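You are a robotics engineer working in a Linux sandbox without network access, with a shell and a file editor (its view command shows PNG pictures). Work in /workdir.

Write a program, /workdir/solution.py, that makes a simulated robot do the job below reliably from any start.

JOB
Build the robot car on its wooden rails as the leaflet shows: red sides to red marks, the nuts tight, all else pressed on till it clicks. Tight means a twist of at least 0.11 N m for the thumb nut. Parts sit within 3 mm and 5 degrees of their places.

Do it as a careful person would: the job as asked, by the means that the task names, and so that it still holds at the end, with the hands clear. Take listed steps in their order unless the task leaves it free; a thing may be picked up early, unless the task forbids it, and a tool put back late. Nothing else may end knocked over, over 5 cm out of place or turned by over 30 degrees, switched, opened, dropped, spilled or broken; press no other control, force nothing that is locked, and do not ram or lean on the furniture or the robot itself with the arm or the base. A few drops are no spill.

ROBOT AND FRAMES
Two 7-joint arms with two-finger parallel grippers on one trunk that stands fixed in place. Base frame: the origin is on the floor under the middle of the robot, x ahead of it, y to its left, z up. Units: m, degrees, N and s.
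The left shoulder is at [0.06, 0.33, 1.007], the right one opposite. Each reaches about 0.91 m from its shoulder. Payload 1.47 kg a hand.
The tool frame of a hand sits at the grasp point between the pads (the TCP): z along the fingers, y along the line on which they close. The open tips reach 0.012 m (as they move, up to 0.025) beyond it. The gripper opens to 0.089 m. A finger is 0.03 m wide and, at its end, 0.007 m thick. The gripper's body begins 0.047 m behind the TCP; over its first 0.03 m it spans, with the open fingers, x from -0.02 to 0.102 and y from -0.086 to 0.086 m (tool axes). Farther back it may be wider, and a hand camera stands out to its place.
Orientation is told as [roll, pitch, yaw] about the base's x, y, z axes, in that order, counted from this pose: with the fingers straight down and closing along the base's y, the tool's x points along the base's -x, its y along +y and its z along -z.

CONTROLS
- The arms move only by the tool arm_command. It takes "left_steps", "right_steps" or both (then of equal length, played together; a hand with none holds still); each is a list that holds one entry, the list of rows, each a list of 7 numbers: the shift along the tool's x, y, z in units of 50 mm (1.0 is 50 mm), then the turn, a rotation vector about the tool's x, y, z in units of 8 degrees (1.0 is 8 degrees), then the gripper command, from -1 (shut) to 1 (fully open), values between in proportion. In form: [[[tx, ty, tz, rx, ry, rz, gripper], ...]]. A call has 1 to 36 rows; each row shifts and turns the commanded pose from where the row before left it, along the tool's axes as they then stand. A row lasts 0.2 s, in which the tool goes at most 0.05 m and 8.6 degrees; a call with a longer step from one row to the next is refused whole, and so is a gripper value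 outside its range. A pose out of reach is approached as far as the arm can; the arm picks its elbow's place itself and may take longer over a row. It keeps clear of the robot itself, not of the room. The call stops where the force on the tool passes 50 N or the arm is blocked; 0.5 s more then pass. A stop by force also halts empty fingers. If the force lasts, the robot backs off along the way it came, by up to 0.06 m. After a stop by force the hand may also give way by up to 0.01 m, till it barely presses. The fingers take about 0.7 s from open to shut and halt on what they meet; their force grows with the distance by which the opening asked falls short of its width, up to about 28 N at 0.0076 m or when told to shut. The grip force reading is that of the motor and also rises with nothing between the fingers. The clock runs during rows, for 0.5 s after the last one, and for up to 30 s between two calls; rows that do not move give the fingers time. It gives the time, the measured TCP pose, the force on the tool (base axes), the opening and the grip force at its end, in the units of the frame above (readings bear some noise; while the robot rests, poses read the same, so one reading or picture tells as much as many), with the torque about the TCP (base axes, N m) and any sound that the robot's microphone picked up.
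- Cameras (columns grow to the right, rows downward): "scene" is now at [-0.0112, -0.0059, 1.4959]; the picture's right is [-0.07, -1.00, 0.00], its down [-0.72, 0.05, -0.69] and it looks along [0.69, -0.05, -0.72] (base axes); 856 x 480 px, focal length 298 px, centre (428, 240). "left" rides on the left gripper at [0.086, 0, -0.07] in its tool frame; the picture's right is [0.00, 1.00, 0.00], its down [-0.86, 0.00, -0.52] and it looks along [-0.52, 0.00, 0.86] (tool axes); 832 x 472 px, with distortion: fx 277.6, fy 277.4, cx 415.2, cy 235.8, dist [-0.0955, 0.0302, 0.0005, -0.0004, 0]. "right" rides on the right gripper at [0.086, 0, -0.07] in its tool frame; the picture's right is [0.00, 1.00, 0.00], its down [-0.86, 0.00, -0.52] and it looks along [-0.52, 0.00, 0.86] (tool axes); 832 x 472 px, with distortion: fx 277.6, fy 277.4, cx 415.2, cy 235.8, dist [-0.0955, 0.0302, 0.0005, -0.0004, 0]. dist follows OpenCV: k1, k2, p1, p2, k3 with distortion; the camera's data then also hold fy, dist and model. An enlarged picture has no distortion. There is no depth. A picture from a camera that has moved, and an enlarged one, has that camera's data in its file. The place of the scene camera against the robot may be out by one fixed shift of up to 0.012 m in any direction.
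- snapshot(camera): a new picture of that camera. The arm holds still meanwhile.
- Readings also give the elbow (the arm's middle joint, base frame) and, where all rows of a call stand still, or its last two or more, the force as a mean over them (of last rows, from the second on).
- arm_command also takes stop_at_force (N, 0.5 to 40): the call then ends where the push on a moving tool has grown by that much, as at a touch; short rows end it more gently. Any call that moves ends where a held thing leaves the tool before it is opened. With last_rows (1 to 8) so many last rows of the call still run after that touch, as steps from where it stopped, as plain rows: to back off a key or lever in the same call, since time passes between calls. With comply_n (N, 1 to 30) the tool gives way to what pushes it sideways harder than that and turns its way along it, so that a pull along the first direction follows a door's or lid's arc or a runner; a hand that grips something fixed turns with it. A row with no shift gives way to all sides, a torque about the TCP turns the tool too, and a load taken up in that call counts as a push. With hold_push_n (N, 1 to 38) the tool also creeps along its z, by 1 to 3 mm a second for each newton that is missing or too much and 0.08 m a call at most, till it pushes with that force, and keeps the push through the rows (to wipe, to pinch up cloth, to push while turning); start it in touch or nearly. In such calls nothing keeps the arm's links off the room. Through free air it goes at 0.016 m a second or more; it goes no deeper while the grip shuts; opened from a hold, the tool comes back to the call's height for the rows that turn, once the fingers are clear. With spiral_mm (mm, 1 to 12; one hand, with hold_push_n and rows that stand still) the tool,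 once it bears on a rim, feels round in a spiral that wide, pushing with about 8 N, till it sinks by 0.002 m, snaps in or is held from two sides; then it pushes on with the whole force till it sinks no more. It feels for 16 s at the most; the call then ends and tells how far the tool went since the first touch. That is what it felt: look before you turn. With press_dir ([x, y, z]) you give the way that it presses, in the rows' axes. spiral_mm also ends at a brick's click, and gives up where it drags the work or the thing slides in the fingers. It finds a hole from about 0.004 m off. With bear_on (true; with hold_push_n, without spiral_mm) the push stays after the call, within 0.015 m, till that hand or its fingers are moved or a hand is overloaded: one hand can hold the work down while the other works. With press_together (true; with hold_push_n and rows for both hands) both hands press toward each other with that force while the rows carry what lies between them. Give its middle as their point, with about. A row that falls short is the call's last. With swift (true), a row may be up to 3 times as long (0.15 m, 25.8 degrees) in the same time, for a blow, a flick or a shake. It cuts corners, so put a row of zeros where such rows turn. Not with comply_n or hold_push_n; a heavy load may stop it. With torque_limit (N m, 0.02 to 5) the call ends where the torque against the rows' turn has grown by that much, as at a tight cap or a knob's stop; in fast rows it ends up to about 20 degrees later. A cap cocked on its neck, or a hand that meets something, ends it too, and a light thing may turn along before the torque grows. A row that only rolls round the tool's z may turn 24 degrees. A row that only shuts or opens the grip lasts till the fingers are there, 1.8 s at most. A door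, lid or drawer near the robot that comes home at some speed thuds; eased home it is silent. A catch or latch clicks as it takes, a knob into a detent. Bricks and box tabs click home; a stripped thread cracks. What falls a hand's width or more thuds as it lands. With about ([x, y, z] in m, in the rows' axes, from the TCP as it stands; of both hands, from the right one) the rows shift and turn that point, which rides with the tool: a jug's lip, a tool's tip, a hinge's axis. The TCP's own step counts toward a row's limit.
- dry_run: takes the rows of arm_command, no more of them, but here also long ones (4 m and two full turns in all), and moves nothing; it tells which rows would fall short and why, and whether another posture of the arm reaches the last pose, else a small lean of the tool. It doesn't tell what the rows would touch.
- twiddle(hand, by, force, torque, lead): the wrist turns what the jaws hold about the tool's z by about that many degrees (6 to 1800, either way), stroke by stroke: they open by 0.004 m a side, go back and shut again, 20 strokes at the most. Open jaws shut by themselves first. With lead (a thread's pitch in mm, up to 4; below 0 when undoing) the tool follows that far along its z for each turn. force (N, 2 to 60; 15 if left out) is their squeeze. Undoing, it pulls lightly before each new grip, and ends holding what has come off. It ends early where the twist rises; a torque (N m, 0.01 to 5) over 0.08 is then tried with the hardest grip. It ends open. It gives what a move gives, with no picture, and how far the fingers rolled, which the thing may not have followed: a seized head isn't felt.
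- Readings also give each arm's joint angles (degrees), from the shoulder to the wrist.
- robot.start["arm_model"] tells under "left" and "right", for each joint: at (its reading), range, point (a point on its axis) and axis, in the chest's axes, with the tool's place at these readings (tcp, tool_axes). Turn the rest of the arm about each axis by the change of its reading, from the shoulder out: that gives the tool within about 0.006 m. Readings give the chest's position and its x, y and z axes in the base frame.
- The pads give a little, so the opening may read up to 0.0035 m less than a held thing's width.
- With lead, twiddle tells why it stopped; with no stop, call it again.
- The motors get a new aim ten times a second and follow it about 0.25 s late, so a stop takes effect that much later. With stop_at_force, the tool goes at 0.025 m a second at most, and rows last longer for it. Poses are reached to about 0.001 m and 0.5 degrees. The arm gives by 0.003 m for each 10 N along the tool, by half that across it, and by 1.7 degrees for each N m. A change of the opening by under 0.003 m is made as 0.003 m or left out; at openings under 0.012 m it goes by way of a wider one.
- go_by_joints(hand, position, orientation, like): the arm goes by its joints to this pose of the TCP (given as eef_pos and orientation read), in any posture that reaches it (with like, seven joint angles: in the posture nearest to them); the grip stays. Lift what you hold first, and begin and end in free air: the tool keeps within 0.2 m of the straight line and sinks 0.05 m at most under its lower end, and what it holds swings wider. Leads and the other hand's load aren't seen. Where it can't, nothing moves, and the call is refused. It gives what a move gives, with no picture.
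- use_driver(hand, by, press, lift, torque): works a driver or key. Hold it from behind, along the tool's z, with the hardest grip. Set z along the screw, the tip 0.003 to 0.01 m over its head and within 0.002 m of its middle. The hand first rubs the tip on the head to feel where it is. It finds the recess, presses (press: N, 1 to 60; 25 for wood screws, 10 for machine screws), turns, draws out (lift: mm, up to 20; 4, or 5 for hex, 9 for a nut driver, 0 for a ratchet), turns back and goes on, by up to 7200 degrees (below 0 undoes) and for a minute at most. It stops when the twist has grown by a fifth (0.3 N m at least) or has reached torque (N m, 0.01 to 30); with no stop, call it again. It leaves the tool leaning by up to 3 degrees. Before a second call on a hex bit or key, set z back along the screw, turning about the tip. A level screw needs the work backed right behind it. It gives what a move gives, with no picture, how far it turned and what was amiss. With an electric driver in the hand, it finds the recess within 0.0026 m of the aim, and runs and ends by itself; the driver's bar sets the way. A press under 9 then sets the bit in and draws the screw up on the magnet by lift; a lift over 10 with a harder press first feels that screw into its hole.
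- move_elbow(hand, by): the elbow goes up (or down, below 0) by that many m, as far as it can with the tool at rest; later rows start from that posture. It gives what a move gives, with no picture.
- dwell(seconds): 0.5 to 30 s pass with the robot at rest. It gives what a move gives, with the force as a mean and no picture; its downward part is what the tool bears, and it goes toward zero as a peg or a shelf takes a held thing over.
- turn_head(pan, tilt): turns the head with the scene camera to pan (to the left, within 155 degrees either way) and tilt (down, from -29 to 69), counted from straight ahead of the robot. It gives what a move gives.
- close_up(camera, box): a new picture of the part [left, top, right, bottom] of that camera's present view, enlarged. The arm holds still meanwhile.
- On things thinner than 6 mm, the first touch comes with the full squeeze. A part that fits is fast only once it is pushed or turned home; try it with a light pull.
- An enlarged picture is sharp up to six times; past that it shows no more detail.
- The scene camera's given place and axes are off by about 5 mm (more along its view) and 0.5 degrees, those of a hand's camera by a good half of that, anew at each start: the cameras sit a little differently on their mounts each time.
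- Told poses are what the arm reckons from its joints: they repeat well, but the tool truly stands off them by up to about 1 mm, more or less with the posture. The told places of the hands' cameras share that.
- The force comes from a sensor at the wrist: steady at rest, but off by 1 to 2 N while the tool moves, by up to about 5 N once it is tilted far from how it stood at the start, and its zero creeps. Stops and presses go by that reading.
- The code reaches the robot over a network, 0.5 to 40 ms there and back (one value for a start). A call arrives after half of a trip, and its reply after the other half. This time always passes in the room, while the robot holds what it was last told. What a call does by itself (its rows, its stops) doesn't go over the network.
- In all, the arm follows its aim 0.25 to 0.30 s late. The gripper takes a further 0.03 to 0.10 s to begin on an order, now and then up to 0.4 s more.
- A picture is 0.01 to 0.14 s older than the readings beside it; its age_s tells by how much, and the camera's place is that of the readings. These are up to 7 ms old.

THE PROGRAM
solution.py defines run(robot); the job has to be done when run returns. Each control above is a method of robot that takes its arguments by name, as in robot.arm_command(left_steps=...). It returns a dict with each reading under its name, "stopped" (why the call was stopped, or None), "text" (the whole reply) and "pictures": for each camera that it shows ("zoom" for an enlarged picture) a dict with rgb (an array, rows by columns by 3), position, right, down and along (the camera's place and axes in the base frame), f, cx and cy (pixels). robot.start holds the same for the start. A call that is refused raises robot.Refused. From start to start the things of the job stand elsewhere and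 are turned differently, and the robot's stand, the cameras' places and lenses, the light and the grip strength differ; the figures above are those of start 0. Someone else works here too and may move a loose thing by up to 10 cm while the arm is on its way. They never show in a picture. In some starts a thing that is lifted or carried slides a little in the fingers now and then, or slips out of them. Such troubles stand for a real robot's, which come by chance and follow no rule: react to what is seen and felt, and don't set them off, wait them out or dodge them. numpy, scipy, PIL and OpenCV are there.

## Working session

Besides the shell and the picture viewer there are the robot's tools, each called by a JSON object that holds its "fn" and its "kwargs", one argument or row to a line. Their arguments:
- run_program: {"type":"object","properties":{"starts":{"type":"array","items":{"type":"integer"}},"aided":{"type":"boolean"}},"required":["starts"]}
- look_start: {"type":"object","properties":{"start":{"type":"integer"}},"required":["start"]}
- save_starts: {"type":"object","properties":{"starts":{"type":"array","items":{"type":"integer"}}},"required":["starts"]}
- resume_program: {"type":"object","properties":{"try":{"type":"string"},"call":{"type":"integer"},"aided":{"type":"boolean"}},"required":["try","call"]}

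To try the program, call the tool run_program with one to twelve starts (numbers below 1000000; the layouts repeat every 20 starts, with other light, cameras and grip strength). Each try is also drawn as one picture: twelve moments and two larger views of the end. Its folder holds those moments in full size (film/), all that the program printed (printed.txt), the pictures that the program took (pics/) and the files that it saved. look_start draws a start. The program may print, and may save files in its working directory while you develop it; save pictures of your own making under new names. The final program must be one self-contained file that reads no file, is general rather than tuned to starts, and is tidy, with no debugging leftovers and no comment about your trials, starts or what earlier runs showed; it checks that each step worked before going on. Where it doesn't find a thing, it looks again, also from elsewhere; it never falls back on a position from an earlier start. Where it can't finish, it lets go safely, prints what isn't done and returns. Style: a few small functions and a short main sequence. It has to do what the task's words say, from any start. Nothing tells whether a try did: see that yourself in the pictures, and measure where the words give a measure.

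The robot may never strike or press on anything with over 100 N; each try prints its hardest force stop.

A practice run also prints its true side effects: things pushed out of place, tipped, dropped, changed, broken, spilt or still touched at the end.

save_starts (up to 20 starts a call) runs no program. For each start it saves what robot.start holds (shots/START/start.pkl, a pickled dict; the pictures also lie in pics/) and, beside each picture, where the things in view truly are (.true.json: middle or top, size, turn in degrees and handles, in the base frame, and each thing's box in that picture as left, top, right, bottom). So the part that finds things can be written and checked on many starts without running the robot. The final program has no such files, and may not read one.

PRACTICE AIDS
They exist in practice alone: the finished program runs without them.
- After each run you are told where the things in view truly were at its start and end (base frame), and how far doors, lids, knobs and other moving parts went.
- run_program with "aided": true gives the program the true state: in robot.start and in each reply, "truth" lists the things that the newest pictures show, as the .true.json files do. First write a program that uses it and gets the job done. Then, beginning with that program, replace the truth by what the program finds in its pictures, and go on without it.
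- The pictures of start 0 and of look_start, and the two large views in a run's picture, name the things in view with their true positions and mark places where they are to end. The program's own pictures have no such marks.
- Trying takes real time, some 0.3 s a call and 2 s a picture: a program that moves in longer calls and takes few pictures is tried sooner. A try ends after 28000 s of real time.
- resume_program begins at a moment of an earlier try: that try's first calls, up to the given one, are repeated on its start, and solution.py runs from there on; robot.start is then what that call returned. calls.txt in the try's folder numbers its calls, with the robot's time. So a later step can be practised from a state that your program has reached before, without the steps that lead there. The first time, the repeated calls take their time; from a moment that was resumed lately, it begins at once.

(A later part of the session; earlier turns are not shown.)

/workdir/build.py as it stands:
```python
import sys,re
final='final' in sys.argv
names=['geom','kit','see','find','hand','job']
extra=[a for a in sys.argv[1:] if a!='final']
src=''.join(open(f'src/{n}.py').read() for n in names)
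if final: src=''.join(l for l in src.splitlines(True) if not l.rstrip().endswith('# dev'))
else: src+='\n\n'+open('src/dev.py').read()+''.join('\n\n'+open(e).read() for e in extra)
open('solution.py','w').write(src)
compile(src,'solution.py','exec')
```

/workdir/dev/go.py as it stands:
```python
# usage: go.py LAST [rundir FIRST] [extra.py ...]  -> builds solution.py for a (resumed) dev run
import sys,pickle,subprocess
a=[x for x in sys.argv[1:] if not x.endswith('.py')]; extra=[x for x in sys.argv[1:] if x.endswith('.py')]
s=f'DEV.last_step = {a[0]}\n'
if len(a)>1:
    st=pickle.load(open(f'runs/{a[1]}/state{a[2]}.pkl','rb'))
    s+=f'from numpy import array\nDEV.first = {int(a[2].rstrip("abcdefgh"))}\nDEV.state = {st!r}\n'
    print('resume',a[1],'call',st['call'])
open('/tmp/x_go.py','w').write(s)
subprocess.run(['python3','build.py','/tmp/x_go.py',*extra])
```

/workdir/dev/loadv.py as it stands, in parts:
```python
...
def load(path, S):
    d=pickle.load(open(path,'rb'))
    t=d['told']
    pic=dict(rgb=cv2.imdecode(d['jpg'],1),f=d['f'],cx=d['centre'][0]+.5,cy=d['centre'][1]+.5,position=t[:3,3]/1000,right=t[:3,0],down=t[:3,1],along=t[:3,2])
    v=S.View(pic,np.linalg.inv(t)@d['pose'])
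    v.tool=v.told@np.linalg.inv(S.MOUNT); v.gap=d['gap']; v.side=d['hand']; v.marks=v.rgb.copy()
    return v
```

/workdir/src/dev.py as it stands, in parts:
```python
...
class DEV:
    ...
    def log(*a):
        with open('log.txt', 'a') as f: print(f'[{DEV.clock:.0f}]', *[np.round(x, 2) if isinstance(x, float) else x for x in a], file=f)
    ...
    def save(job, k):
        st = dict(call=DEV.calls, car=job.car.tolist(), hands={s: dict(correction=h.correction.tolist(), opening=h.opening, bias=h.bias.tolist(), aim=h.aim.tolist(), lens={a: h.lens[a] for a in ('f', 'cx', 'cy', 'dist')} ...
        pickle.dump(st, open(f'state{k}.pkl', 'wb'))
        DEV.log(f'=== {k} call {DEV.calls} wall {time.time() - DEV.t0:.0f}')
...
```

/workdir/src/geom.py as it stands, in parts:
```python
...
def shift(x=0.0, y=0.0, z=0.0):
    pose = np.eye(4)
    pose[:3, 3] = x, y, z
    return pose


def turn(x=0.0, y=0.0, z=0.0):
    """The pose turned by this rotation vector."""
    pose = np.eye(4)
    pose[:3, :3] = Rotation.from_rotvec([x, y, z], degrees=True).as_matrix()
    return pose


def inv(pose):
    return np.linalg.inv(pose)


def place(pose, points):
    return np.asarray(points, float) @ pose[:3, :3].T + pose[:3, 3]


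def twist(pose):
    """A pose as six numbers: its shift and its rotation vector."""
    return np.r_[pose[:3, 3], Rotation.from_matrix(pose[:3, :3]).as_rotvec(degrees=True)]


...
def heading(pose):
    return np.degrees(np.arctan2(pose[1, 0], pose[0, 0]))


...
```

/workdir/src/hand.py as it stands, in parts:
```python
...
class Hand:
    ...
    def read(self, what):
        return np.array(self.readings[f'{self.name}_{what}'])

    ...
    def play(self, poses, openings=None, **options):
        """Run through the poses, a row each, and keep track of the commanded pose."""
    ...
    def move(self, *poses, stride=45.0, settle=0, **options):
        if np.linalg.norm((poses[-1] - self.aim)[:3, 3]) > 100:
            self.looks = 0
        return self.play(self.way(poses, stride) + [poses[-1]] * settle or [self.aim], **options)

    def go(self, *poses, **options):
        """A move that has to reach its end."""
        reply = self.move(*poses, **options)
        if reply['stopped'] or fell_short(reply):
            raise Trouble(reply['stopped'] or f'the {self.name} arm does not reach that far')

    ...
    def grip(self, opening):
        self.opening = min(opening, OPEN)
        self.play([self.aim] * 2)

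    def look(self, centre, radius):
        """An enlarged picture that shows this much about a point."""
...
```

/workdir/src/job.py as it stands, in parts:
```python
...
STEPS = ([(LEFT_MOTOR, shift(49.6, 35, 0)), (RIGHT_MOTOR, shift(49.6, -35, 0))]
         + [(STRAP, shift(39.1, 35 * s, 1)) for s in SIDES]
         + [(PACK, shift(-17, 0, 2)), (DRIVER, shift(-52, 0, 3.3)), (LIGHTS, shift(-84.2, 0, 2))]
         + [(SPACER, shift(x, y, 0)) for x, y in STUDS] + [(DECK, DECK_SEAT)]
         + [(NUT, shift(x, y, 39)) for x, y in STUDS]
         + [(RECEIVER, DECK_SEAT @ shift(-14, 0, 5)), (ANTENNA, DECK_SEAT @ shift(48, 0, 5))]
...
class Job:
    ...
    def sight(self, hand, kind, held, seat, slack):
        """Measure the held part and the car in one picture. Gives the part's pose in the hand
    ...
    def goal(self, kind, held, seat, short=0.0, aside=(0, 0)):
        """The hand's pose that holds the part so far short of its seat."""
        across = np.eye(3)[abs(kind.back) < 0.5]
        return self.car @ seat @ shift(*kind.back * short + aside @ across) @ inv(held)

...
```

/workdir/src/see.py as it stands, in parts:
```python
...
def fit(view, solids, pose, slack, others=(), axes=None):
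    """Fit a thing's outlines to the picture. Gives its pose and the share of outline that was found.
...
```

{"fn": "resume_program", "kwargs": {
  "try": "013_start3",
  "call": 308
}}

```text
start 3: the program ran to its end; ended at 582 s after 83 calls; force stops 0; side effects: rv nut is still touched; picture: runs/015_start3/film.png
truly, at the start (base frame, m): gear motor middle [0.606, 0.085, 0.762], turned 177.0 degrees; gear motor middle [0.606, -0.195, 0.762], turned 3.0 degrees; long spacer middle [0.712, 0.08, 0.769], turned -90.0 degrees; long spacer middle [0.712, -0.19, 0.769], turned -90.0 degrees; long spacer middle [0.712, 0.13, 0.769], turned -90.0 degrees; long spacer middle [0.712, -0.24, 0.769], turned -90.0 degrees; upper deck middle [0.774, 0.235, 0.77], turned -90.0 degrees; motor strap middle [0.587, 0.15, 0.763], turned -90.0 degrees; motor strap middle [0.587, -0.26, 0.763], turned -90.0 degrees; green power pack middle [0.652, -0.27, 0.765], turned -90.0 degrees; motor driver unit middle [0.652, 0.16, 0.764], turned -90.0 degrees; headlight bar middle [0.586, -0.355, 0.764], turned -90.0 degrees; thumb nut middle [0.747, -0.32, 0.757], turned -90.0 degrees; thumb nut middle [0.747, -0.37, 0.757], turned -90.0 degrees; thumb nut middle [0.697, -0.32, 0.757], turned -90.0 degrees; thumb nut middle [0.697, -0.37, 0.757], turned -90.0 degrees
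truly, at the end (base frame, m): gear motor middle [0.755, -0.016, 0.796], turned -107.0 degrees; long spacer middle [0.672, -0.01, 0.803], turned -90.0 degrees; long spacer middle [0.8, -0.018, 0.803], turned -92.0 degrees; long spacer middle [0.671, -0.1, 0.802], turned -90.0 degrees; upper deck middle [0.735, -0.056, 0.828], turned -90.0 degrees; motor strap middle [0.757, -0.021, 0.798], turned -90.0 degrees; motor driver unit middle [0.666, -0.055, 0.799], turned -90.0 degrees; headlight bar middle [0.634, -0.055, 0.798], turned -90.0 degrees; thumb nut middle [0.747, -0.32, 0.757], turned -90.0 degrees; thumb nut middle [0.799, -0.095, 0.831], turned -104.0 degrees; thumb nut middle [0.697, -0.32, 0.757], turned -90.0 degrees; thumb nut middle [0.697, -0.37, 0.757], turned -90.0 degrees; grey receiver unit middle [0.612, 0.24, 0.761], turned -90.0 degrees; stub aerial middle [0.818, -0.345, 0.795], turned -90.0 degrees; car wheel middle [0.808, 0.094, 0.782], turned 0.0 degrees; car wheel middle [0.808, -0.204, 0.782], turned 180.0 degrees
```

```bash
cd /workdir && cut -c1-300 runs/015_start3/log.txt | tr -s ' ' | sed 's/None//g'
```

```text
[423] touch [-0.08 -0. 5.01 14.86] F [ 1.7 0.3 -0.8] T [0.02 0.03 0. ] gap 18.9 in row 11 (right hand): the force on the tool changed by as much as was asked; the commanded pose now lies on the row's line, as far along as the tool got 
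[425] turned [ -0.13 -0.68 5.04 -33.03] F [ 0.9 -0.9 -1. ] T [-0.13 0.07 -0.04] gap 18.9 
[434] turned [ -1.25 -0.97 4.44 -33. ] F [ 0.2 -1.3 0. ] T [-0.05 0.03 -0.03] gap 18.9 
[443] turned [ -0.06 -1.62 3.34 -32.99] F [ 2.4 -1.2 1.5] T [-0.02 0. 0. ] gap 18.5 
[452] turned [ -0.11 -1.93 2.65 -33.14] F [ 1.9 -1.3 1.5] T [-0.05 0.04 -0.02] gap 18.9 
[461] turned [ -0.19 -1.75 1.53 -32.93] F [ 1.8 -0.6 1.4] T [-0.14 -0.01 -0.04] gap 18.5 
[470] turned [ -0.72 -1.04 0.35 -32.79] F [ 1.7 -0.9 0.5] T [-0.05 0.02 -0.02] gap 18.9 
[479] turned [ -1.13 -1.05 0.05 -32.99] F [6.4 0.8 0. ] T [-0.03 -0.06 0.02] gap 18.5 
[489] turned [ -2. -0.21 0.35 -32.93] F [3.7 0.8 0.4] T [-0.03 0.03 -0.01] gap 18.9 
[498] turned [ -2.89 0.15 -0.05 -32.64] F [3.6 1.7 0. ] T [-0.06 0. -0.01] gap 18.5 
[507] turned [ -3.58 0.41 0.14 -32.74] F [ 4. 1.9 -0.2] T [-0.05 -0.01 0.02] gap 18.9 
[516] turned [ -4.26 1. -0.05 -32.58] F [ 7.2 3.4 -0.1] T [ 0.1 -0.1 0.04] gap 18.5 
[526] turned [ -4.42 1.17 0.47 -32.47] F [8.1 3.8 0.1] T [-0.03 -0.13 0.02] gap 18.9 
[536] turned [ -6.03 1.81 0.07 -32.77] F [5.9 4.3 0. ] T [ 0.12 -0.04 0.07] gap 18.5 
[546] turned [ -5.99 1.9 0.56 -32.07] F [9.4 3.6 0.1] T [ 0.01 -0.13 0.06] gap 18.5 
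[554] step [-3.97 -5.72 2.27 66.73] F [ 8. -2.6 -0.3] T [-0.02 -0.12 -0.09] gap 18.5 
[555] step [-4.47 -5.34 2.08 63.03] F [ 5.6 -2.3 0.2] T [-0.05 -0.12 -0.07] gap 18.5 
[556] step [-4.84 -5.11 1.87 59.19] F [ 5.3 -2.7 -0.1] T [-0.06 -0.18 -0.1 ] gap 18.5 
[558] step [-5.06 -5.12 1.77 54.89] F [ 6.2 -2.3 0.2] T [-0.06 -0.1 -0.06] gap 18.5 
[559] step [-5.37 -4.85 1.27 51.25] F [ 4.4 -3. 0. ] T [-0.12 -0.13 -0.03] gap 18.5 
[560] step [-5.59 -4.3 0.87 47.2 ] F [ 4.1 -2.4 0. ] T [ 0.01 -0.03 -0.05] gap 18.5 
[561] step [-5.9 -4.02 0.77 43.24] F [ 4.1 -3. 0.2] T [ 0.04 0. -0.03] gap 18.5 
[562] step [-6.17 -3.81 0.67 39.35] F [ 5.1 -1.3 0. ] T [-0.06 -0.04 -0.05] gap 18.5 
[563] step [-6.45 -3.33 0.86 35.05] F [ 2.5 -2. -0.2] T [-0.02 -0.01 -0.03] gap 18.5 
[564] step [-6.7 -2.89 0.77 31.36] F [ 2.9 -1.1 -0.1] T [-0.13 -0.14 -0.05] gap 18.5 
[566] step [-7.06 -2.46 0.67 27.1 ] F [ 3.1 -0.7 -0.4] T [-0.03 -0.04 -0.05] gap 18.5 
[567] step [-7.27 -2.18 0.77 23.3 ] F [ 3.9 -1.3 -0.1] T [ 0.04 -0.03 0. ] gap 18.5 
[568] step [-7.39 -1.82 0.47 19.2 ] F [0.8 1.2 0.4] T [-0.02 -0.06 -0.02] gap 18.5 
[569] step [-7.43 -2.36 0.47 15.2 ] F [-0.4 2.3 0.2] T [-0.02 -0.09 0.03] gap 18.5 
[570] step [-7.6 -2.07 0.37 11.06] F [ 0.2 3.4 -0.1] T [-0.03 -0.02 0.02] gap 18.5 
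[571] step [-7.66 -1.83 0.37 6.96] F [-0.1 3.5 0.1] T [-0.06 0.02 0.01] gap 18.5 
[573] step [-7.76 -1.61 0.27 3.21] F [0. 4.1 0.1] T [ 0.02 -0.03 0.03] gap 18.5 
[574] step [-7.76 -1.08 0.07 -0.98] F [ 0.7 4.7 -0.3] T [-0.05 0.01 0.02] gap 18.5 
[575] step [-7.76 -0.81 0.07 -4.57] F [ 0.8 4.4 -0.4] T [ 0.01 -0.02 0.05] gap 18.5 
[576] step [-7.89 -0.52 0.07 -8.83] F [ 0.4 4.7 -0.4] T [ 0.18 -0.05 0.05] gap 18.5 
[577] step [ -7.44 -0.24 0.16 -12.83] F [ 1.1 5.5 -0.1] T [0.12 0. 0.07] gap 18.5 
[578] step [ -7.63 0.25 0.06 -16.87] F [0.9 4.8 0. ] T [0.15 0.04 0.06] gap 18.5 
[580] step [ -7.5 0.49 0.08 -20.77] F [ 4.2 6.4 -0.2] T [ 0.12 -0.01 0.06] gap 18.5 
[581] step [ -7.27 0.9 0.27 -24.72] F [ 4.1 6.7 -0.2] T [ 0.13 -0.05 0.07] gap 18.5 
[582] step [ -7.21 1.26 0.46 -28.52] F [ 4.2 6.9 -0.4] T [ 0.17 -0.09 0.06] gap 18.5 
```

```bash
cd /workdir && cat > /tmp/x_nut2.py <<'EOF'
def hook(job):
    kind, seat = STEPS[13]
    hand = job.hands[-1]
    held = np.array(DEV.state['extra'])
    def at(yaw, short): return job.goal(kind, held, seat @ turn(z=yaw), short)
    def tell(what, r=None):
        six = twist(inv(job.car @ seat) @ hand.pose @ held)
        DEV.log(what, six[[0, 1, 2, 5]], 'F', hand.read('wrist_force'), 'T', hand.read('wrist_torque')[2], hand.gap, r and r.get('heard'))
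    hand.go(at(15, 13), stride=3)
    for k in range(3):
        r = hand.move(at(15, 1), stride=0.8, settle=1, stop_at_force=3)
        tell('touch', r)
    hand.looks = 0
    held, _ = job.sight(hand, kind, held, seat @ turn(z=15), 1)
    short, yaw = job.short(hand, kind, held, seat), 15
    for stroke in range(26):
        yaws = np.arange(yaw, -34, -8.0)
        r = hand.play([at(y, short) for y in yaws] + [at(yaws[-1], short)], torque_limit=0.1)
        tell('turned', r)
        if r['stopped']: break
        short = max(short - (yaw - yaws[-1]) * 0.7 / 360, 0.5); yaw = 63
        hand.grip(26)
        hand.play([at(y, short) for y in np.arange(yaws[-1], yaw + 1, 8.0)] + [at(yaw, short)])
        hand.looks = 0
        view = hand.look(place(job.car @ seat, kind.centre), 30)
        pose, found = fit(view, kind.solids, job.car @ seat @ shift(z=short), [1, 1, 1, .1, .1, .01], view.hand)
        DEV.log('   drift', DEV.drift[:3], 'nut', twist(inv(job.car @ seat) @ pose)[:3], found)
        hand.play([at(yaw, short)])
        hand.grip(6)
    DEV.save(job, '12b')
    for k in range(25):
        yaw = heading(inv(job.car @ seat) @ hand.aim @ held)
        if yaw < -35:
            hand.grip(26); tell('open')
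            hand.play([at(y, short) for y in np.arange(yaw, 60, 8.0)])
            hand.grip(6); tell('shut')
            continue
        r = hand.play([at(yaw - 4, short)] * 3)
        tell('step', r)
DEV.hook = hook
EOF
python3 dev/go.py 11 013_start3 12a /tmp/x_nut2.py
```

```text
resume 013_start3 call 308
```

{"fn": "resume_program", "kwargs": {
  "try": "013_start3",
  "call": 308
}}

```text
start 3: the program ran to its end; ended at 705 s after 171 calls; force stops 0; side effects: rv nut is still touched; picture: runs/016_start3/film.png
truly, at the start (base frame, m): gear motor middle [0.606, 0.085, 0.762], turned 177.0 degrees; gear motor middle [0.606, -0.195, 0.762], turned 3.0 degrees; long spacer middle [0.712, 0.08, 0.769], turned -90.0 degrees; long spacer middle [0.712, -0.19, 0.769], turned -90.0 degrees; long spacer middle [0.712, 0.13, 0.769], turned -90.0 degrees; long spacer middle [0.712, -0.24, 0.769], turned -90.0 degrees; upper deck middle [0.774, 0.235, 0.77], turned -90.0 degrees; motor strap middle [0.587, 0.15, 0.763], turned -90.0 degrees; motor strap middle [0.587, -0.26, 0.763], turned -90.0 degrees; green power pack middle [0.652, -0.27, 0.765], turned -90.0 degrees; motor driver unit middle [0.652, 0.16, 0.764], turned -90.0 degrees; headlight bar middle [0.586, -0.355, 0.764], turned -90.0 degrees; thumb nut middle [0.747, -0.32, 0.757], turned -90.0 degrees; thumb nut middle [0.747, -0.37, 0.757], turned -90.0 degrees; thumb nut middle [0.697, -0.32, 0.757], turned -90.0 degrees; thumb nut middle [0.697, -0.37, 0.757], turned -90.0 degrees
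truly, at the end (base frame, m): gear motor middle [0.755, -0.015, 0.795], turned -124.0 degrees; long spacer middle [0.672, -0.01, 0.802], turned -91.0 degrees; long spacer middle [0.8, -0.018, 0.802], turned -92.0 degrees; long spacer middle [0.671, -0.099, 0.802], turned -90.0 degrees; upper deck middle [0.735, -0.055, 0.827], turned -90.0 degrees; motor strap middle [0.758, -0.02, 0.798], turned -90.0 degrees; motor driver unit middle [0.667, -0.055, 0.799], turned -90.0 degrees; headlight bar middle [0.634, -0.054, 0.798], turned -90.0 degrees; thumb nut middle [0.747, -0.32, 0.757], turned -90.0 degrees; thumb nut middle [0.799, -0.094, 0.829], turned -106.0 degrees; thumb nut middle [0.698, -0.32, 0.757], turned -90.0 degrees; thumb nut middle [0.698, -0.37, 0.757], turned -90.0 degrees; grey receiver unit middle [0.613, 0.24, 0.761], turned -90.0 degrees; stub aerial middle [0.818, -0.345, 0.795], turned -90.0 degrees; car wheel middle [0.808, 0.094, 0.782], turned 0.0 degrees; car wheel middle [0.808, -0.204, 0.782], turned -180.0 degrees
```

```bash
cd /workdir && grep -v "r {'torque_limit.*gap [0-9.]*  {}" runs/016_start3/log.txt | cut -c1-260 | tr -s ' ' | sed 's/None//g'
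```

```text
[423] r {'stop_at_force': 3} [797.52 -93.54 858.85] F [ 1.7 0.3 -0.8] T [0.02 0.03 0. ] gap 18.9 in row 11 (right hand): the force on the tool changed by as much as {}
[423] touch [-0.08 -0. 5.01 14.86] F [ 1.7 0.3 -0.8] T 0.0 18.9 
[424] r {'stop_at_force': 3} [797.32 -93.54 858.75] F [0.4 0.4 0.3] T [-0.02 -0.01 -0.05] gap 18.9 in row 6 (right hand): the force on the tool changed by as much as {}
[424] touch [-0.02 0.07 4.94 14.86] F [0.4 0.4 0.3] T -0.05 18.9 
[426] r {'stop_at_force': 3} [797.32 -93.54 858.75] F [0.5 0.3 0.6] T [ 0. 0. -0.04] gap 18.9 in row 5 (right hand): the force on the tool changed by as much as {}
[426] touch [-0.02 0.07 4.94 14.86] F [0.5 0.3 0.6] T -0.04 18.9 
[426] sight 1 slid [-0.51 -0. 0.03 -0. 0.27 -0.01] 0.97 car [719.73 -54.54 783.21 -0.02 -0.21 -0.09] 0.9 off [-0.09 -0.31 5.43 -0.02 0.16 -0.17]
[429] turned [ -0.11 -1.37 5.13 -32.7 ] F [ 3.1 -0.5 0. ] T -0.03 18.9 
[433] drift [-0.2 -1.53 0.4 ] nut [-0.34 -0.3 6.03] 0.94
[440] turned [ -0.57 -1. 5.39 -33.01] F [ 0.3 0. -0.5] T -0.02 18.9 
[445] drift [-0.8 0.08 -0.26] nut [ 0.15 -0.03 5.79] 0.87
[450] turned [ -0.04 -0.5 4.13 -33.2 ] F [ 1.6 -1.3 -0.2] T -0.03 18.9 
[455] drift [ 0.15 -0.77 -0.7 ] nut [-0.04 0.37 5.6 ] 0.94
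[461] turned [ -0.06 -0.44 4.34 -32.74] F [ 0.3 -0.8 -1.1] T -0.06 18.9 
[466] drift [-0.17 -0.26 0.01] nut [0.31 0.49 5.5 ] 0.89
[473] turned [ -0.37 -0.48 4.45 -32.86] F [-0.8 0.8 -0.6] T -0.03 18.5 
[478] drift [-0.83 -0.12 -0.35] nut [ 0.05 -0.3 5.31] 0.93
[484] turned [ -0.07 -1.16 3.63 -33.05] F [ 3. -0.6 0.2] T -0.01 18.5 
[488] drift [-0.38 -0.26 0.09] nut [-0.02 0.34 4.91] 0.94
[494] turned [ -0.34 -0.4 3.82 -33.3 ] F [ 3.6 -0.5 0.3] T -0.01 18.9 
[498] drift [ 0.25 -1.07 -0.28] nut [-0.01 0.23 4.92] 0.91
[505] turned [ 0.03 -0.72 3.88 -32.77] F [ 1.9 -0.1 -0.7] T -0.03 18.9 
[510] drift [-1.63 0.08 -0.06] nut [0.02 0.38 4.45] 0.93
[516] turned [ 0.03 -0.57 3.39 -32.95] F [ 2.4 -0.9 0.2] T -0.01 18.9 
[520] drift [ 0.27 -0.29 -0.32] nut [-0.05 0.72 4.43] 0.93
[526] turned [ -0.45 -0.59 3.14 -32.9 ] F [ 0.2 -0.5 0. ] T -0.02 18.5 
[530] drift [-0.94 -0.35 0.26] nut [-0.11 0.16 4.07] 0.91
[536] turned [ 0.11 -0.85 3.21 -32.95] F [ 3.6 -0.8 -0.3] T -0.02 18.5 
[540] drift [ 0.4 -0.98 -0.32] nut [-0.34 0.02 4.03] 0.98
[546] turned [ -0.42 -1.13 2.34 -32.8 ] F [0.1 0.1 0.2] T -0.02 18.9 
[550] drift [-0.69 -0.21 -0.3 ] nut [-0.13 -0.56 3.87] 0.91
[556] turned [ 0.15 -1.05 2.85 -32.99] F [ 3.9 -0.7 -0.3] T 0.01 18.9 
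[561] drift [ 0.14 -0.57 -0.04] nut [-0.12 0.09 3.79] 0.9
[567] turned [ -1.19 -0.21 2.98 -32.86] F [-0.4 0.1 -1.1] T 0.0 18.9 
[572] drift [-0.14 -0.81 -0.64] nut [-0.1 0.42 3.76] 0.87
[578] turned [ -0.23 -0.64 2.03 -32.7 ] F [-0.5 0.3 -0.2] T -0.04 18.5 
[582] drift [-0.38 0.18 -0.3 ] nut [-0.06 -0.02 3.22] 0.93
[588] turned [ -0.47 -0.68 2.16 -32.8 ] F [ 1.1 -2.3 -0.2] T 0.03 18.5 
[592] drift [-0.83 -1.07 0.15] nut [ 0.02 -0.05 2.99] 0.88
[598] turned [ 0.12 -0.69 1.82 -32.89] F [-0.7 0.1 -0.2] T -0.02 18.9 
[602] drift [-0.31 0.31 -0.64] nut [0.08 0.1 3.02] 0.88
[608] turned [ -0.44 -0.64 1.61 -32.85] F [ 1.2 -0.5 -0.5] T -0.01 18.9 
[612] drift [-0.01 -0.62 0.52] nut [-0.12 0.12 2.72] 0.92
[619] turned [ -1.03 -1.07 1.51 -33.04] F [-0.4 0.5 -0.2] T -0.03 18.9 
[624] drift [-0.65 -0.67 -0.25] nut [-0.43 -0.42 2.69] 0.88
[630] turned [ -0.3 -0.63 2.01 -32.85] F [ 0.9 -0.4 -0.4] T -0.01 18.5 
[634] drift [ 0.08 -0.17 -0.06] nut [-0.13 0.49 2.52] 0.86
[640] turned [ -0.4 -0.58 2.07 -32.8 ] F [-1.3 1.4 -0.2] T -0.03 18.5 
[646] drift [-0.73 -0.13 -0.81] nut [ 0.16 -0.55 2.42] 0.87
[652] turned [ -0.13 -1.4 0.79 -33. ] F [ 2.7 -1. -0.3] T 0.0 18.9 
[656] drift [-0.19 -0.98 0.22] nut [-0.22 -0.3 1.73] 0.96
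[662] turned [ 0.04 -1.77 0.63 -33.17] F [ 2.1 -1.5 -0.3] T -0.04 18.9 
[666] drift [-0.4 0.08 -0.04] nut [-0.22 -0.5 1.71] 0.93
[670] r {'torque_limit': 0.1} [798.04 -94.6 854.7 ] F [0.4 0.8 0.1] T [-0.07 -0.01 -0.04] gap 18.9 in row 5 (right hand): the torque grew by the amount asked; the com {}
[670] turned [-0.02 -0.08 1.24 38.2 ] F [0.4 0.8 0.1] T -0.04 18.9 
[670] === 12b call 452 wall 477
[671] step [-0.18 -0.09 1.15 34.16] F [-0.1 0.7 0.2] T 0.0 18.9 
[672] step [ 0.13 0.04 1.14 30.56] F [1.4 0.7 0.3] T 0.01 18.5 
[674] step [ 0.28 -0.03 1.05 26.56] F [0.8 1.7 0.3] T 0.06 18.5 
[675] step [ 0.28 -0.24 1.05 22.36] F [0.2 0.2 0.2] T 0.08 18.5 
[676] step [ 0.36 -0.25 0.95 18.36] F [ 0.1 -0.2 -0.2] T 0.08 18.5 
[677] step [ 0.55 -0.43 0.96 14.35] F [ 2.8 0.2 -0.1] T 0.09 18.5 
[678] step [ 0.44 -0.69 0.85 10.59] F [-0.4 -0.6 -0.4] T 0.08 18.5 
[679] step [ 0.47 -0.77 0.85 6.44] F [0.1 0.3 0. ] T 0.06 18.5 
[681] step [ 0.34 -0.83 1.26 2.69] F [ 2.6 0.1 -1.2] T 0.09 18.5 
[682] step [ 0.26 -0.88 1.24 -1.5 ] F [-0.3 0.5 -0.9] T 0.05 18.9 
[684] step [ 0.39 -0.95 1.45 -5.66] F [ 2.2 0.4 -0.9] T 0.09 18.9 
[685] step [ 0.49 -0.96 1.54 -9.66] F [ 0.5 0.2 -1.1] T 0.04 18.9 
[686] step [ 0.21 -0.77 1.74 -13.55] F [ 0.3 -0.4 -0.4] T 0.06 18.9 
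[687] step [ 0.44 -0.78 2.04 -17.65] F [ 0.1 0. -0.2] T 0.04 18.9 
[688] step [ -0.1 -0.69 1.74 -21.54] F [1.6 0.3 0.1] T 0.02 18.9 
[689] step [ -0.14 -0.78 1.53 -25.74] F [-0.3 0.3 -0.4] T 0.06 18.5 
[690] step [ -0.06 -0.89 1.63 -29.5 ] F [-0.4 0.3 -1.1] T 0.05 18.5 
[692] step [ 0.09 -1.03 1.95 -33.64] F [-0.9 -0.2 -0.6] T 0.1 18.9 
[693] step [ 0.24 -1.03 1.85 -37.3 ] F [-0.3 -0.6 -1.3] T 0.15 18.9 
[695] open [ -0.28 -0.76 1.45 -37.9 ] F [ 0. 0. -0.2] T -0.01 25.9 
[699] shut [-0.16 -0.49 1.46 58.25] F [ 0.2 0. -0.2] T 0.02 18.5 
[700] step [-0.11 -0.47 1.36 54.44] F [ 0.6 -0.1 -0.3] T 0.1 18.9 
[701] step [-0.11 -0.31 1.35 50.6 ] F [ 1.2 0.4 -0.7] T 0.11 18.9 
[703] step [-0.08 -0.35 1.26 46.75] F [ 0.4 1.5 -0.2] T 0.1 18.9 
[704] step [-0.28 -0.38 1.26 42.65] F [0.1 0.8 0.3] T 0.08 18.9 
[705] step [-0.27 -0.32 1.16 38.7 ] F [0.7 0.3 0.2] T 0.07 18.9 
```

```bash
cd /workdir
cat > /tmp/x_nut3.py <<'EOF'
def hook(job):
    kind, seat = STEPS[13]
    hand = job.hands[-1]
    held = np.array(DEV.state['extra'])
    DEV.quiet = True
    short = 1.0
    def at(yaw, short=short): return job.goal(kind, held, seat @ turn(z=yaw), short)
    def now(): return heading(inv(job.car @ seat) @ hand.aim @ held)
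    def tell(what, r=None):
        rep = hand.robot.close_up(camera='right', box=[300, 200, 500, 313])
        nut = [t for t in rep['truth'] if 'nut' in str(t) and t['middle'][2] > 0.81] if what != 'first' else rep['truth'][:1]
        if what == 'first': DEV.log(nut, list(rep)); return
        six = twist(inv(job.car @ seat) @ hand.pose @ held)
        DEV.log(what, six[[0, 1, 2, 5]], 'F', hand.read('wrist_force'), 'T', hand.read('wrist_torque')[2], hand.gap, hand.read('grip_force'), r and r.get('heard'), r and (r['stopped'] or '')[8:20], [{k: v for k, v in t.items() if 'turn' in k} for t in nut])
    tell('first'); tell('start')
    for step, limit, op in (1, 0.1, 6), (1, 0.13, 6), (1, 0.16, 6), (1, 0.2, 0), (4, 0.16, 0), (4, 0.2, 0), (8, 0.2, 0), (8, 0.25, 0), (8, 0.3, 0):
        hand.grip(26)
        hand.play([at(y) for y in np.linspace(now(), 45, 12)] + [at(45)])
        hand.looks = 0
        view = hand.look(place(job.car @ seat, kind.centre), 30)
        hand.play([at(45)])
        hand.grip(op)
        tell('shut')
        r = hand.play([at(y) for y in np.arange(45, max(-30, 45 - 35 * step), -step)[1:]], torque_limit=limit)
        tell(f'{step} {limit}', r)
DEV.hook = hook
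EOF
python3 dev/go.py 11 016_start3 12b /tmp/x_nut3.py; python3 -c "
import json,glob
f=sorted(glob.glob('shots/*/pics/*.true.json'))[0]; d=json.load(open(f)); print(str(d)[:700])"
```

```text
resume 016_start3 call 452
{'time_s': 0.0, 'things': [{'name': 'gear motor', 'centre': [0.607, 0.085, 0.762], 'size': [0.022, 0.063, 0.03], 'yaw': 177.0, 'tilt': 90, 'foot_top_z': [0.751, 0.773], 'box': [339, 254, 363, 294]}, {'name': 'gear motor', 'centre': [0.606, -0.195, 0.762], 'size': [0.022, 0.063, 0.03], 'yaw': 3.0, 'tilt': 90, 'foot_top_z': [0.751, 0.773], 'box': [164, 253, 198, 293]}, {'name': 'long spacer', 'centre': [0.712, 0.08, 0.769], 'size': [0.012, 0.012, 0.036], 'yaw': -90.0, 'tilt': 0, 'foot_top_z': [0.751, 0.787], 'box': [350, 315, 361, 337]}, {'name': 'long spacer', 'centre': [0.712, -0.19, 0.769], 'size': [0.012, 0.012, 0.036], 'yaw': -90.0, 'tilt': 0, 'foot_top_z': [0.751, 0.787], 'box': [194, 31
```

```bash
cd /workdir && python3 - <<'EOF'
s=open('/tmp/x_nut3.py').read()
s=s.replace("""        nut = [t for t in rep['truth'] if 'nut' in str(t) and t['middle'][2] > 0.81] if what != 'first' else rep['truth'][:1]
        if what == 'first': DEV.log(nut, list(rep)); return
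""","""        tr = rep['truth']; tr = tr['things'] if isinstance(tr, dict) and 'things' in tr else tr
        if what == 'first': DEV.log(str(tr)[:300]); return
        nut = [t for t in tr if 'nut' in t['name'] and t['centre'][2] > 0.81]
""").replace("{k: v for k, v in t.items() if 'turn' in k}","t['yaw']")
open('/tmp/x_nut3.py','w').write(s)
EOF
python3 dev/go.py 11 016_start3 12b /tmp/x_nut3.py
```

```text
resume 016_start3 call 452
```

{"fn": "resume_program", "kwargs": {
  "try": "016_start3",
  "call": 452,
  "aided": true
}}

```text
start 3: the program crashed; ended at 670 s after 2 calls; force stops 0; side effects: rv nut is still touched; picture: runs/017_start3/film.png
truly, at the start (base frame, m): gear motor middle [0.606, 0.085, 0.762], turned 177.0 degrees; gear motor middle [0.606, -0.195, 0.762], turned 3.0 degrees; long spacer middle [0.712, 0.08, 0.769], turned -90.0 degrees; long spacer middle [0.712, -0.19, 0.769], turned -90.0 degrees; long spacer middle [0.712, 0.13, 0.769], turned -90.0 degrees; long spacer middle [0.712, -0.24, 0.769], turned -90.0 degrees; upper deck middle [0.774, 0.235, 0.77], turned -90.0 degrees; motor strap middle [0.587, 0.15, 0.763], turned -90.0 degrees; motor strap middle [0.587, -0.26, 0.763], turned -90.0 degrees; green power pack middle [0.652, -0.27, 0.765], turned -90.0 degrees; motor driver unit middle [0.652, 0.16, 0.764], turned -90.0 degrees; headlight bar middle [0.586, -0.355, 0.764], turned -90.0 degrees; thumb nut middle [0.747, -0.32, 0.757], turned -90.0 degrees; thumb nut middle [0.747, -0.37, 0.757], turned -90.0 degrees; thumb nut middle [0.697, -0.32, 0.757], turned -90.0 degrees; thumb nut middle [0.697, -0.37, 0.757], turned -90.0 degrees
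truly, at the end (base frame, m): gear motor middle [0.755, -0.015, 0.795], turned -120.0 degrees; long spacer middle [0.672, -0.01, 0.802], turned -90.0 degrees; long spacer middle [0.8, -0.017, 0.802], turned -92.0 degrees; long spacer middle [0.671, -0.1, 0.802], turned -90.0 degrees; upper deck middle [0.735, -0.055, 0.827], turned -90.0 degrees; motor strap middle [0.758, -0.02, 0.798], turned -90.0 degrees; motor driver unit middle [0.666, -0.055, 0.799], turned -90.0 degrees; headlight bar middle [0.634, -0.055, 0.798], turned -90.0 degrees; thumb nut middle [0.747, -0.32, 0.757], turned -90.0 degrees; thumb nut middle [0.799, -0.093, 0.829], turned -76.0 degrees; thumb nut middle [0.698, -0.32, 0.757], turned -90.0 degrees; thumb nut middle [0.698, -0.37, 0.757], turned -90.0 degrees; grey receiver unit middle [0.613, 0.24, 0.761], turned -90.0 degrees; stub aerial middle [0.818, -0.345, 0.795], turned -90.0 degrees; car wheel middle [0.808, 0.094, 0.782], turned 0.0 degrees; car wheel middle [0.808, -0.204, 0.782], turned -180.0 degrees
Traceback (most recent call last):
  File "solution.py", line 929, in run
    if DEV.hook: return DEV.hook(job)
                        ~~~~~~~~^^^^^
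  File "solution.py", line 961, in hook
    tell('first'); tell('start')
                   ~~~~^^^^^^^^^
  File "solution.py", line 959, in tell
    six = twist(inv(job.car @ seat) @ hand.pose @ held)
                ~~~~~~~~~~~~~~~~~~~~~~~~~~~~~~~~^~~~~~
ValueError: matmul: Input operand 1 does not have enough dimensions (has 0, gufunc core with signature (n?,k),(k,m?)->(n?,m?) requires 1)
```

```bash
cd /workdir && cat runs/017_start3/log.txt | cut -c1-330 | tr -s ' ' | sed 's/None//g'; tail -5 runs/017_start3/printed.txt
```

```text
[0] [{'name': 'gear motor', 'centre': [0.755, -0.015, 0.795], 'size': [0.022, 0.063, 0.03], 'yaw': -124.0, 'tilt': 90, 'foot_top_z': [0.784, 0.806]}, {'name': 'long spacer', 'centre': [0.672, -0.01, 0.802], 'size': [0.012, 0.012, 0.036], 'yaw': -90.0, 'tilt': 0, 'foot_top_z': [0.784, 0.82]}, {'name': 'l
                   ~~~~^^^^^^^^^
  File "solution.py", line 959, in tell
    six = twist(inv(job.car @ seat) @ hand.pose @ held)
                ~~~~~~~~~~~~~~~~~~~~~~~~~~~~~~~~^~~~~~
ValueError: matmul: Input operand 1 does not have enough dimensions (has 0, gufunc core with signature (n?,k),(k,m?)->(n?,m?) requires 1)
```

```bash
cd /workdir && python3 - <<'EOF'
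import pickle
st=pickle.load(open('runs/016_start3/state12b.pkl','rb')); st['extra']=pickle.load(open('runs/013_start3/state12a.pkl','rb'))['extra']; pickle.dump(st,open('runs/016_start3/state12b.pkl','wb'))
EOF
python3 dev/go.py 11 016_start3 12b /tmp/x_nut3.py
```

```text
resume 016_start3 call 452
```

{"fn": "resume_program", "kwargs": {
  "try": "016_start3",
  "call": 452,
  "aided": true
}}

```text
start 3: the program ran to its end; ended at 757 s after 74 calls; force stops 0; side effects: rv nut is still touched; picture: runs/018_start3/film.png
truly, at the start (base frame, m): gear motor middle [0.606, 0.085, 0.762], turned 177.0 degrees; gear motor middle [0.606, -0.195, 0.762], turned 3.0 degrees; long spacer middle [0.712, 0.08, 0.769], turned -90.0 degrees; long spacer middle [0.712, -0.19, 0.769], turned -90.0 degrees; long spacer middle [0.712, 0.13, 0.769], turned -90.0 degrees; long spacer middle [0.712, -0.24, 0.769], turned -90.0 degrees; upper deck middle [0.774, 0.235, 0.77], turned -90.0 degrees; motor strap middle [0.587, 0.15, 0.763], turned -90.0 degrees; motor strap middle [0.587, -0.26, 0.763], turned -90.0 degrees; green power pack middle [0.652, -0.27, 0.765], turned -90.0 degrees; motor driver unit middle [0.652, 0.16, 0.764], turned -90.0 degrees; headlight bar middle [0.586, -0.355, 0.764], turned -90.0 degrees; thumb nut middle [0.747, -0.32, 0.757], turned -90.0 degrees; thumb nut middle [0.747, -0.37, 0.757], turned -90.0 degrees; thumb nut middle [0.697, -0.32, 0.757], turned -90.0 degrees; thumb nut middle [0.697, -0.37, 0.757], turned -90.0 degrees
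truly, at the end (base frame, m): gear motor middle [0.755, -0.015, 0.795], turned 93.0 degrees; long spacer middle [0.672, -0.01, 0.802], turned -90.0 degrees; long spacer middle [0.8, -0.017, 0.802], turned -92.0 degrees; long spacer middle [0.671, -0.099, 0.802], turned -90.0 degrees; upper deck middle [0.735, -0.054, 0.828], turned -90.0 degrees; motor strap middle [0.758, -0.02, 0.798], turned -90.0 degrees; motor driver unit middle [0.667, -0.054, 0.799], turned -90.0 degrees; headlight bar middle [0.634, -0.054, 0.798], turned -90.0 degrees; thumb nut middle [0.747, -0.32, 0.757], turned -90.0 degrees; thumb nut middle [0.799, -0.093, 0.829], turned -107.0 degrees; thumb nut middle [0.698, -0.32, 0.757], turned -90.0 degrees; thumb nut middle [0.698, -0.37, 0.757], turned -90.0 degrees; grey receiver unit middle [0.613, 0.24, 0.761], turned -90.0 degrees; stub aerial middle [0.818, -0.345, 0.795], turned -90.0 degrees; car wheel middle [0.808, 0.094, 0.782], turned 0.0 degrees; car wheel middle [0.808, -0.204, 0.782], turned -180.0 degrees
```

```bash
cd /workdir && tail -n +2 runs/018_start3/log.txt | cut -c1-330 | tr -s ' ' | sed 's/None//g'; tail -5 runs/018_start3/printed.txt
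```

```text
[0] start [ 0.37 0.24 1.01 38.21] F [0.4 0.8 0.1] T -0.04 18.9 27.5   [-76.0]
[676] shut [-0.13 -0.03 0.62 45.07] F [0.6 0. 0. ] T 0.01 18.9 27.9   [-76.0]
[678] 1 0.1 [-0.2 -0.06 0.62 44.37] F [0.3 0.7 0.3] T -0.11 18.9 27.9  in row 3 (ri [-77.0]
[684] shut [ 0.01 -0.23 1.34 45.36] F [ 1.4 -0.3 0.7] T 0.03 18.9 27.9   [-77.0]
[685] 1 0.13 [ 0.08 -0.2 1.34 43.66] F [ 1.3 -0.1 0.6] T 0.02 18.9 27.9  in row 3 (ri [-79.0]
[691] shut [ 0.07 0.42 1.03 44.86] F [ 0.5 -0.1 -0.2] T -0.01 18.9 28.0   [-78.0]
[693] 1 0.16 [ 0.1 0.37 1.03 42.31] F [ 0.5 -0.2 -0.1] T -0.03 18.9 27.8  in row 4 (ri [-81.0]
[699] shut [-0.22 -0.51 1.46 44.71] F [ 1. -0.1 -0.3] T -0.01 18.9 28.1   [-81.0]
[711] 1 0.2 [-0.94 0.14 1.07 11.15] F [ 2.8 -1.7 -0.4] T 0.1 18.5 28.0  [-93.0]
[717] shut [-0.55 -0.14 0.84 45.16] F [-0.1 1.3 0. ] T -0.01 18.5 27.9   [-93.0]
[718] 4 0.16 [-0.13 0.13 0.83 39.81] F [-0.8 1. -0.4] T -0.09 18.5 27.5  in row 3 (ri [-94.0]
[724] shut [-0.19 -0.22 1.08 45.11] F [-0.2 -0.1 -0.2] T -0.02 18.9 27.7   [-94.0]
[726] 4 0.2 [ 0. -0.38 0.98 33.29] F [-0.1 0.5 0.1] T -0.06 18.5 28.5  in row 4 (ri [-99.0]
[732] shut [ 0.04 -0.06 0.2 44.91] F [-0.2 -0.1 -0.1] T 0.0 18.9 28.0   [-99.0]
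[736] 8 0.2 [ -0.33 -0.25 0.29 -26.89] F [-0.3 -2.4 -0.8] T 0.05 18.5 28.0  [-106.0]
[744] shut [ 0.03 0.53 1.16 44.91] F [ 0.2 0.3 -0.1] T -0.01 18.9 27.9   [-106.0]
[746] 8 0.25 [ 0.67 0.16 1.53 23.77] F [ 0.4 -0.1 -0.1] T 0.07 18.9 27.6  in row 4 (ri [-106.0]
[753] shut [-0.42 -0.41 0.81 45.36] F [ 1.1 -0.3 0.2] T 0.01 18.9 27.8   [-106.0]
[757] 8 0.3 [ -0.39 -0.33 0.52 -26.9 ] F [ 0.2 -2. -0.5] T 0.0 18.9 27.7  [-107.0]
```

```bash
cd /workdir && cat > /tmp/x_nut4.py <<'EOF'
def hook(job):
    kind, seat = STEPS[13]
    hand = job.hands[-1]
    held = np.array(DEV.state['extra'])
    DEV.quiet = True
    short = 1.0
    def at(yaw, short=short): return job.goal(kind, held, seat @ turn(z=yaw), short)
    def now(): return heading(inv(job.car @ seat) @ hand.aim @ held)
    def truth():
        rep = hand.robot.close_up(camera='right', box=[300, 200, 500, 313])
        return [t for t in rep['truth'] if 'nut' in t['name'] and t['centre'][2] > 0.81][0]
    def torque(n=4):
        return np.array([hand.robot.dwell(seconds=0.5)['right_wrist_torque'][2] for _ in range(n)])
    DEV.log(truth())
    hand.grip(26); DEV.log('open', torque(8)); DEV.log(hand.robot.dwell(seconds=3)['text'][:900])
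    hand.grip(6); DEV.log('shut', torque())
    for k in range(20):
        hand.play([at(now() - 3)] * 2)
        DEV.log(now(), hand.read('wrist_torque')[2], torque(), hand.gap, truth()['yaw'])
    hand.grip(26); DEV.log('open', torque(8))
    hand.play([at(y) for y in np.linspace(now(), 20, 12)] + [at(20)])
    for by in 10, -10:
        r = hand.robot.twiddle(hand='right', by=by, force=60, torque=0.2)
        DEV.log(by, {k: v for k, v in r.items() if not k.startswith(('left', 'text', 'chest', 'head', 'truth'))}, truth()['yaw'])
DEV.hook = hook
EOF
python3 dev/go.py 11 016_start3 12b /tmp/x_nut4.py
```

```text
resume 016_start3 call 452
```

{"fn": "resume_program", "kwargs": {
  "try": "016_start3",
  "call": 452,
  "aided": true
}}

```text
start 3: the program ran to its end; ended at 812 s after 150 calls; force stops 0; side effects: none; picture: runs/019_start3/film.png
truly, at the start (base frame, m): gear motor middle [0.606, 0.085, 0.762], turned 177.0 degrees; gear motor middle [0.606, -0.195, 0.762], turned 3.0 degrees; long spacer middle [0.712, 0.08, 0.769], turned -90.0 degrees; long spacer middle [0.712, -0.19, 0.769], turned -90.0 degrees; long spacer middle [0.712, 0.13, 0.769], turned -90.0 degrees; long spacer middle [0.712, -0.24, 0.769], turned -90.0 degrees; upper deck middle [0.774, 0.235, 0.77], turned -90.0 degrees; motor strap middle [0.587, 0.15, 0.763], turned -90.0 degrees; motor strap middle [0.587, -0.26, 0.763], turned -90.0 degrees; green power pack middle [0.652, -0.27, 0.765], turned -90.0 degrees; motor driver unit middle [0.652, 0.16, 0.764], turned -90.0 degrees; headlight bar middle [0.586, -0.355, 0.764], turned -90.0 degrees; thumb nut middle [0.747, -0.32, 0.757], turned -90.0 degrees; thumb nut middle [0.747, -0.37, 0.757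], turned -90.0 degrees; thumb nut middle [0.697, -0.32, 0.757], turned -90.0 degrees; thumb nut middle [0.697, -0.37, 0.757], turned -90.0 degrees
truly, at the end (base frame, m): gear motor middle [0.755, -0.014, 0.795], turned -122.0 degrees; long spacer middle [0.671, -0.01, 0.802], turned -90.0 degrees; long spacer middle [0.799, -0.092, 0.802], turned -90.0 degrees; long spacer middle [0.799, -0.016, 0.802], turned -91.0 degrees; long spacer middle [0.672, -0.1, 0.802], turned -90.0 degrees; upper deck middle [0.735, -0.054, 0.827], turned -90.0 degrees; motor strap middle [0.757, -0.019, 0.798], turned -90.0 degrees; motor driver unit middle [0.666, -0.055, 0.799], turned -90.0 degrees; headlight bar middle [0.634, -0.055, 0.798], turned -90.0 degrees; thumb nut middle [0.747, -0.32, 0.757], turned -90.0 degrees; thumb nut middle [0.8, -0.092, 0.829], turned -102.0 degrees; thumb nut middle [0.697, -0.32, 0.757], turned -90.0 degrees; thumb nut middle [0.697, -0.37, 0.757], turned -90.0 degrees; grey receiver unit middle [0.612, 0.24, 0.761], turned -90.0 degrees; stub aerial middle [0.818, -0.345, 0.795], turned -90.0 degrees; car wheel middle [0.808, 0.094, 0.782], turned 0.0 degrees
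```

```bash
cd /workdir && cat runs/019_start3/log.txt | cut -c1-900 | tr -s ' ' | sed 's/None//g' | grep -v "^left\|^chest"; tail -5 runs/019_start3/printed.txt
```

```text
[0] {'name': 'thumb nut', 'centre': [0.799, -0.093, 0.829], 'size': [0.019, 0.019, 0.012], 'yaw': -76.0, 'tilt': 0, 'foot_top_z': [0.823, 0.835]}
[671] open [-0.02 0. -0.02 -0.01 -0.02 0. -0.01 -0.01]
[671] clock: 683.0
right_eef_pos: [0.7969, -0.0954, 0.8553]
right_orientation: [-0.1, 32.6, -141.9]
right_wrist_force: [0.2, 0.2, 0.0]
right_mean force: [-0.01, 0.21, -0.12]
right_wrist_torque: [-0.05, 0.02, 0.0]
right_finger_gap: 0.0259
right_grip_force: 0.1
right_joint angles: [5.6, 50.7, 14.7, 74.4, 5.4, 26.2, -30.3]
right_elbow: [0.316, -0.2911, 1.1529]
head pan, tilt: [2.2, 40.0]
[684] shut [ 0. -0.01 -0.02 -0.03]
[689] 35.21 0.02 [ 0. 0.01 0. -0.01] 18.9 -77.0
[694] 32.21 0.05 [0.04 0.04 0.03 0.02] 18.9 -77.0
[699] 29.21 0.03 [ 0.01 0.02 0.02 -0.01] 18.5 -77.0
[704] 26.21 0.06 [0.05 0.03 0.02 0.03] 18.5 -79.0
[710] 23.21 0.07 [0.05 0.04 0.04 0.03] 18.5 -82.0
[715] 20.21 0.07 [0.07 0.05 0.06 0.05] 18.5 -84.0
[720] 17.21 0.14 [0.09 0.09 0.08 0.09] 18.5 -87.0
[725] 14.21 0.1 [0.07 0.06 0.07 0.04] 18.5 -89.0
[730] 11.21 0.06 [0.03 0.05 0.05 0.05] 18.5 -91.0
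[735] 8.21 0.1 [0.05 0.06 0.05 0.06] 18.5 -94.0
[740] 5.21 0.13 [0.06 0.06 0.07 0.05] 18.5 -96.0
[745] 2.21 0.13 [0.12 0.06 0.08 0.06] 18.9 -98.0
[750] -0.79 0.14 [0.07 0.07 0.07 0.06] 18.9 -101.0
[755] -3.79 0.13 [0.08 0.06 0.08 0.07] 18.9 -101.0
[761] -6.79 0.06 [0.07 0.05 0.07 0.06] 18.9 -102.0
[766] -9.79 0.08 [0.05 0.03 0.04 0.03] 18.9 -102.0
[771] -12.79 0.1 [0.06 0.07 0.06 0.06] 18.9 -103.0
[776] -15.79 0.08 [0.07 0.05 0.04 0.04] 18.9 -103.0
[781] -18.79 0.05 [0.05 0.05 0.05 0.05] 18.9 -103.0
[786] -21.79 0.04 [0.03 0.04 0.02 0.03] 18.9 -103.0
[791] open [-0.01 -0.01 -0.02 -0.02 -0.02 -0.03 -0.03 -0.03]
[803] 10 {'stopped': , 'clock': 807.2, 'right_eef_pos': [0.7961, -0.0935, 0.856], 'right_orientation': [-6.1, 32.0, -171.9], 'right_wrist_force': [0.4, 0.1, -0.2], 'right_mean force': [0.39, -0.2, -0.02], 'right_wrist_torque': [-0.03, 0.03, 0.0], 'right_finger_gap': 0.0289, 'right_grip_force': 0.0, 'right_joint angles': [19.6, 48.4, -2.4, 77.5, 6.5, 21.7, 3.4], 'right_elbow': [0.3002, -0.2471, 1.1619], 'fingers rolled': 10.0, 'strokes': 1, 'pictures': {}} -103.0
[803] -10 {'stopped': , 'clock': 812.2, 'right_eef_pos': [0.7967, -0.0946, 0.8562], 'right_orientation': [0.1, 32.3, -160.3], 'right_wrist_force': [0.2, -0.1, -0.3], 'right_mean force': [0.27, 0.31, -0.22], 'right_wrist_torque': [0.0, 0.01, 0.01], 'right_finger_gap': 0.0289, 'right_grip_force': 0.0, 'right_joint angles': [18.0, 48.5, -0.4, 77.3, 3.5, 21.9, -4.8], 'right_elbow': [0.302, -0.252, 1.1619], 'fingers rolled': -10.0, 'strokes': 1, 'pictures': {}} -102.0
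```

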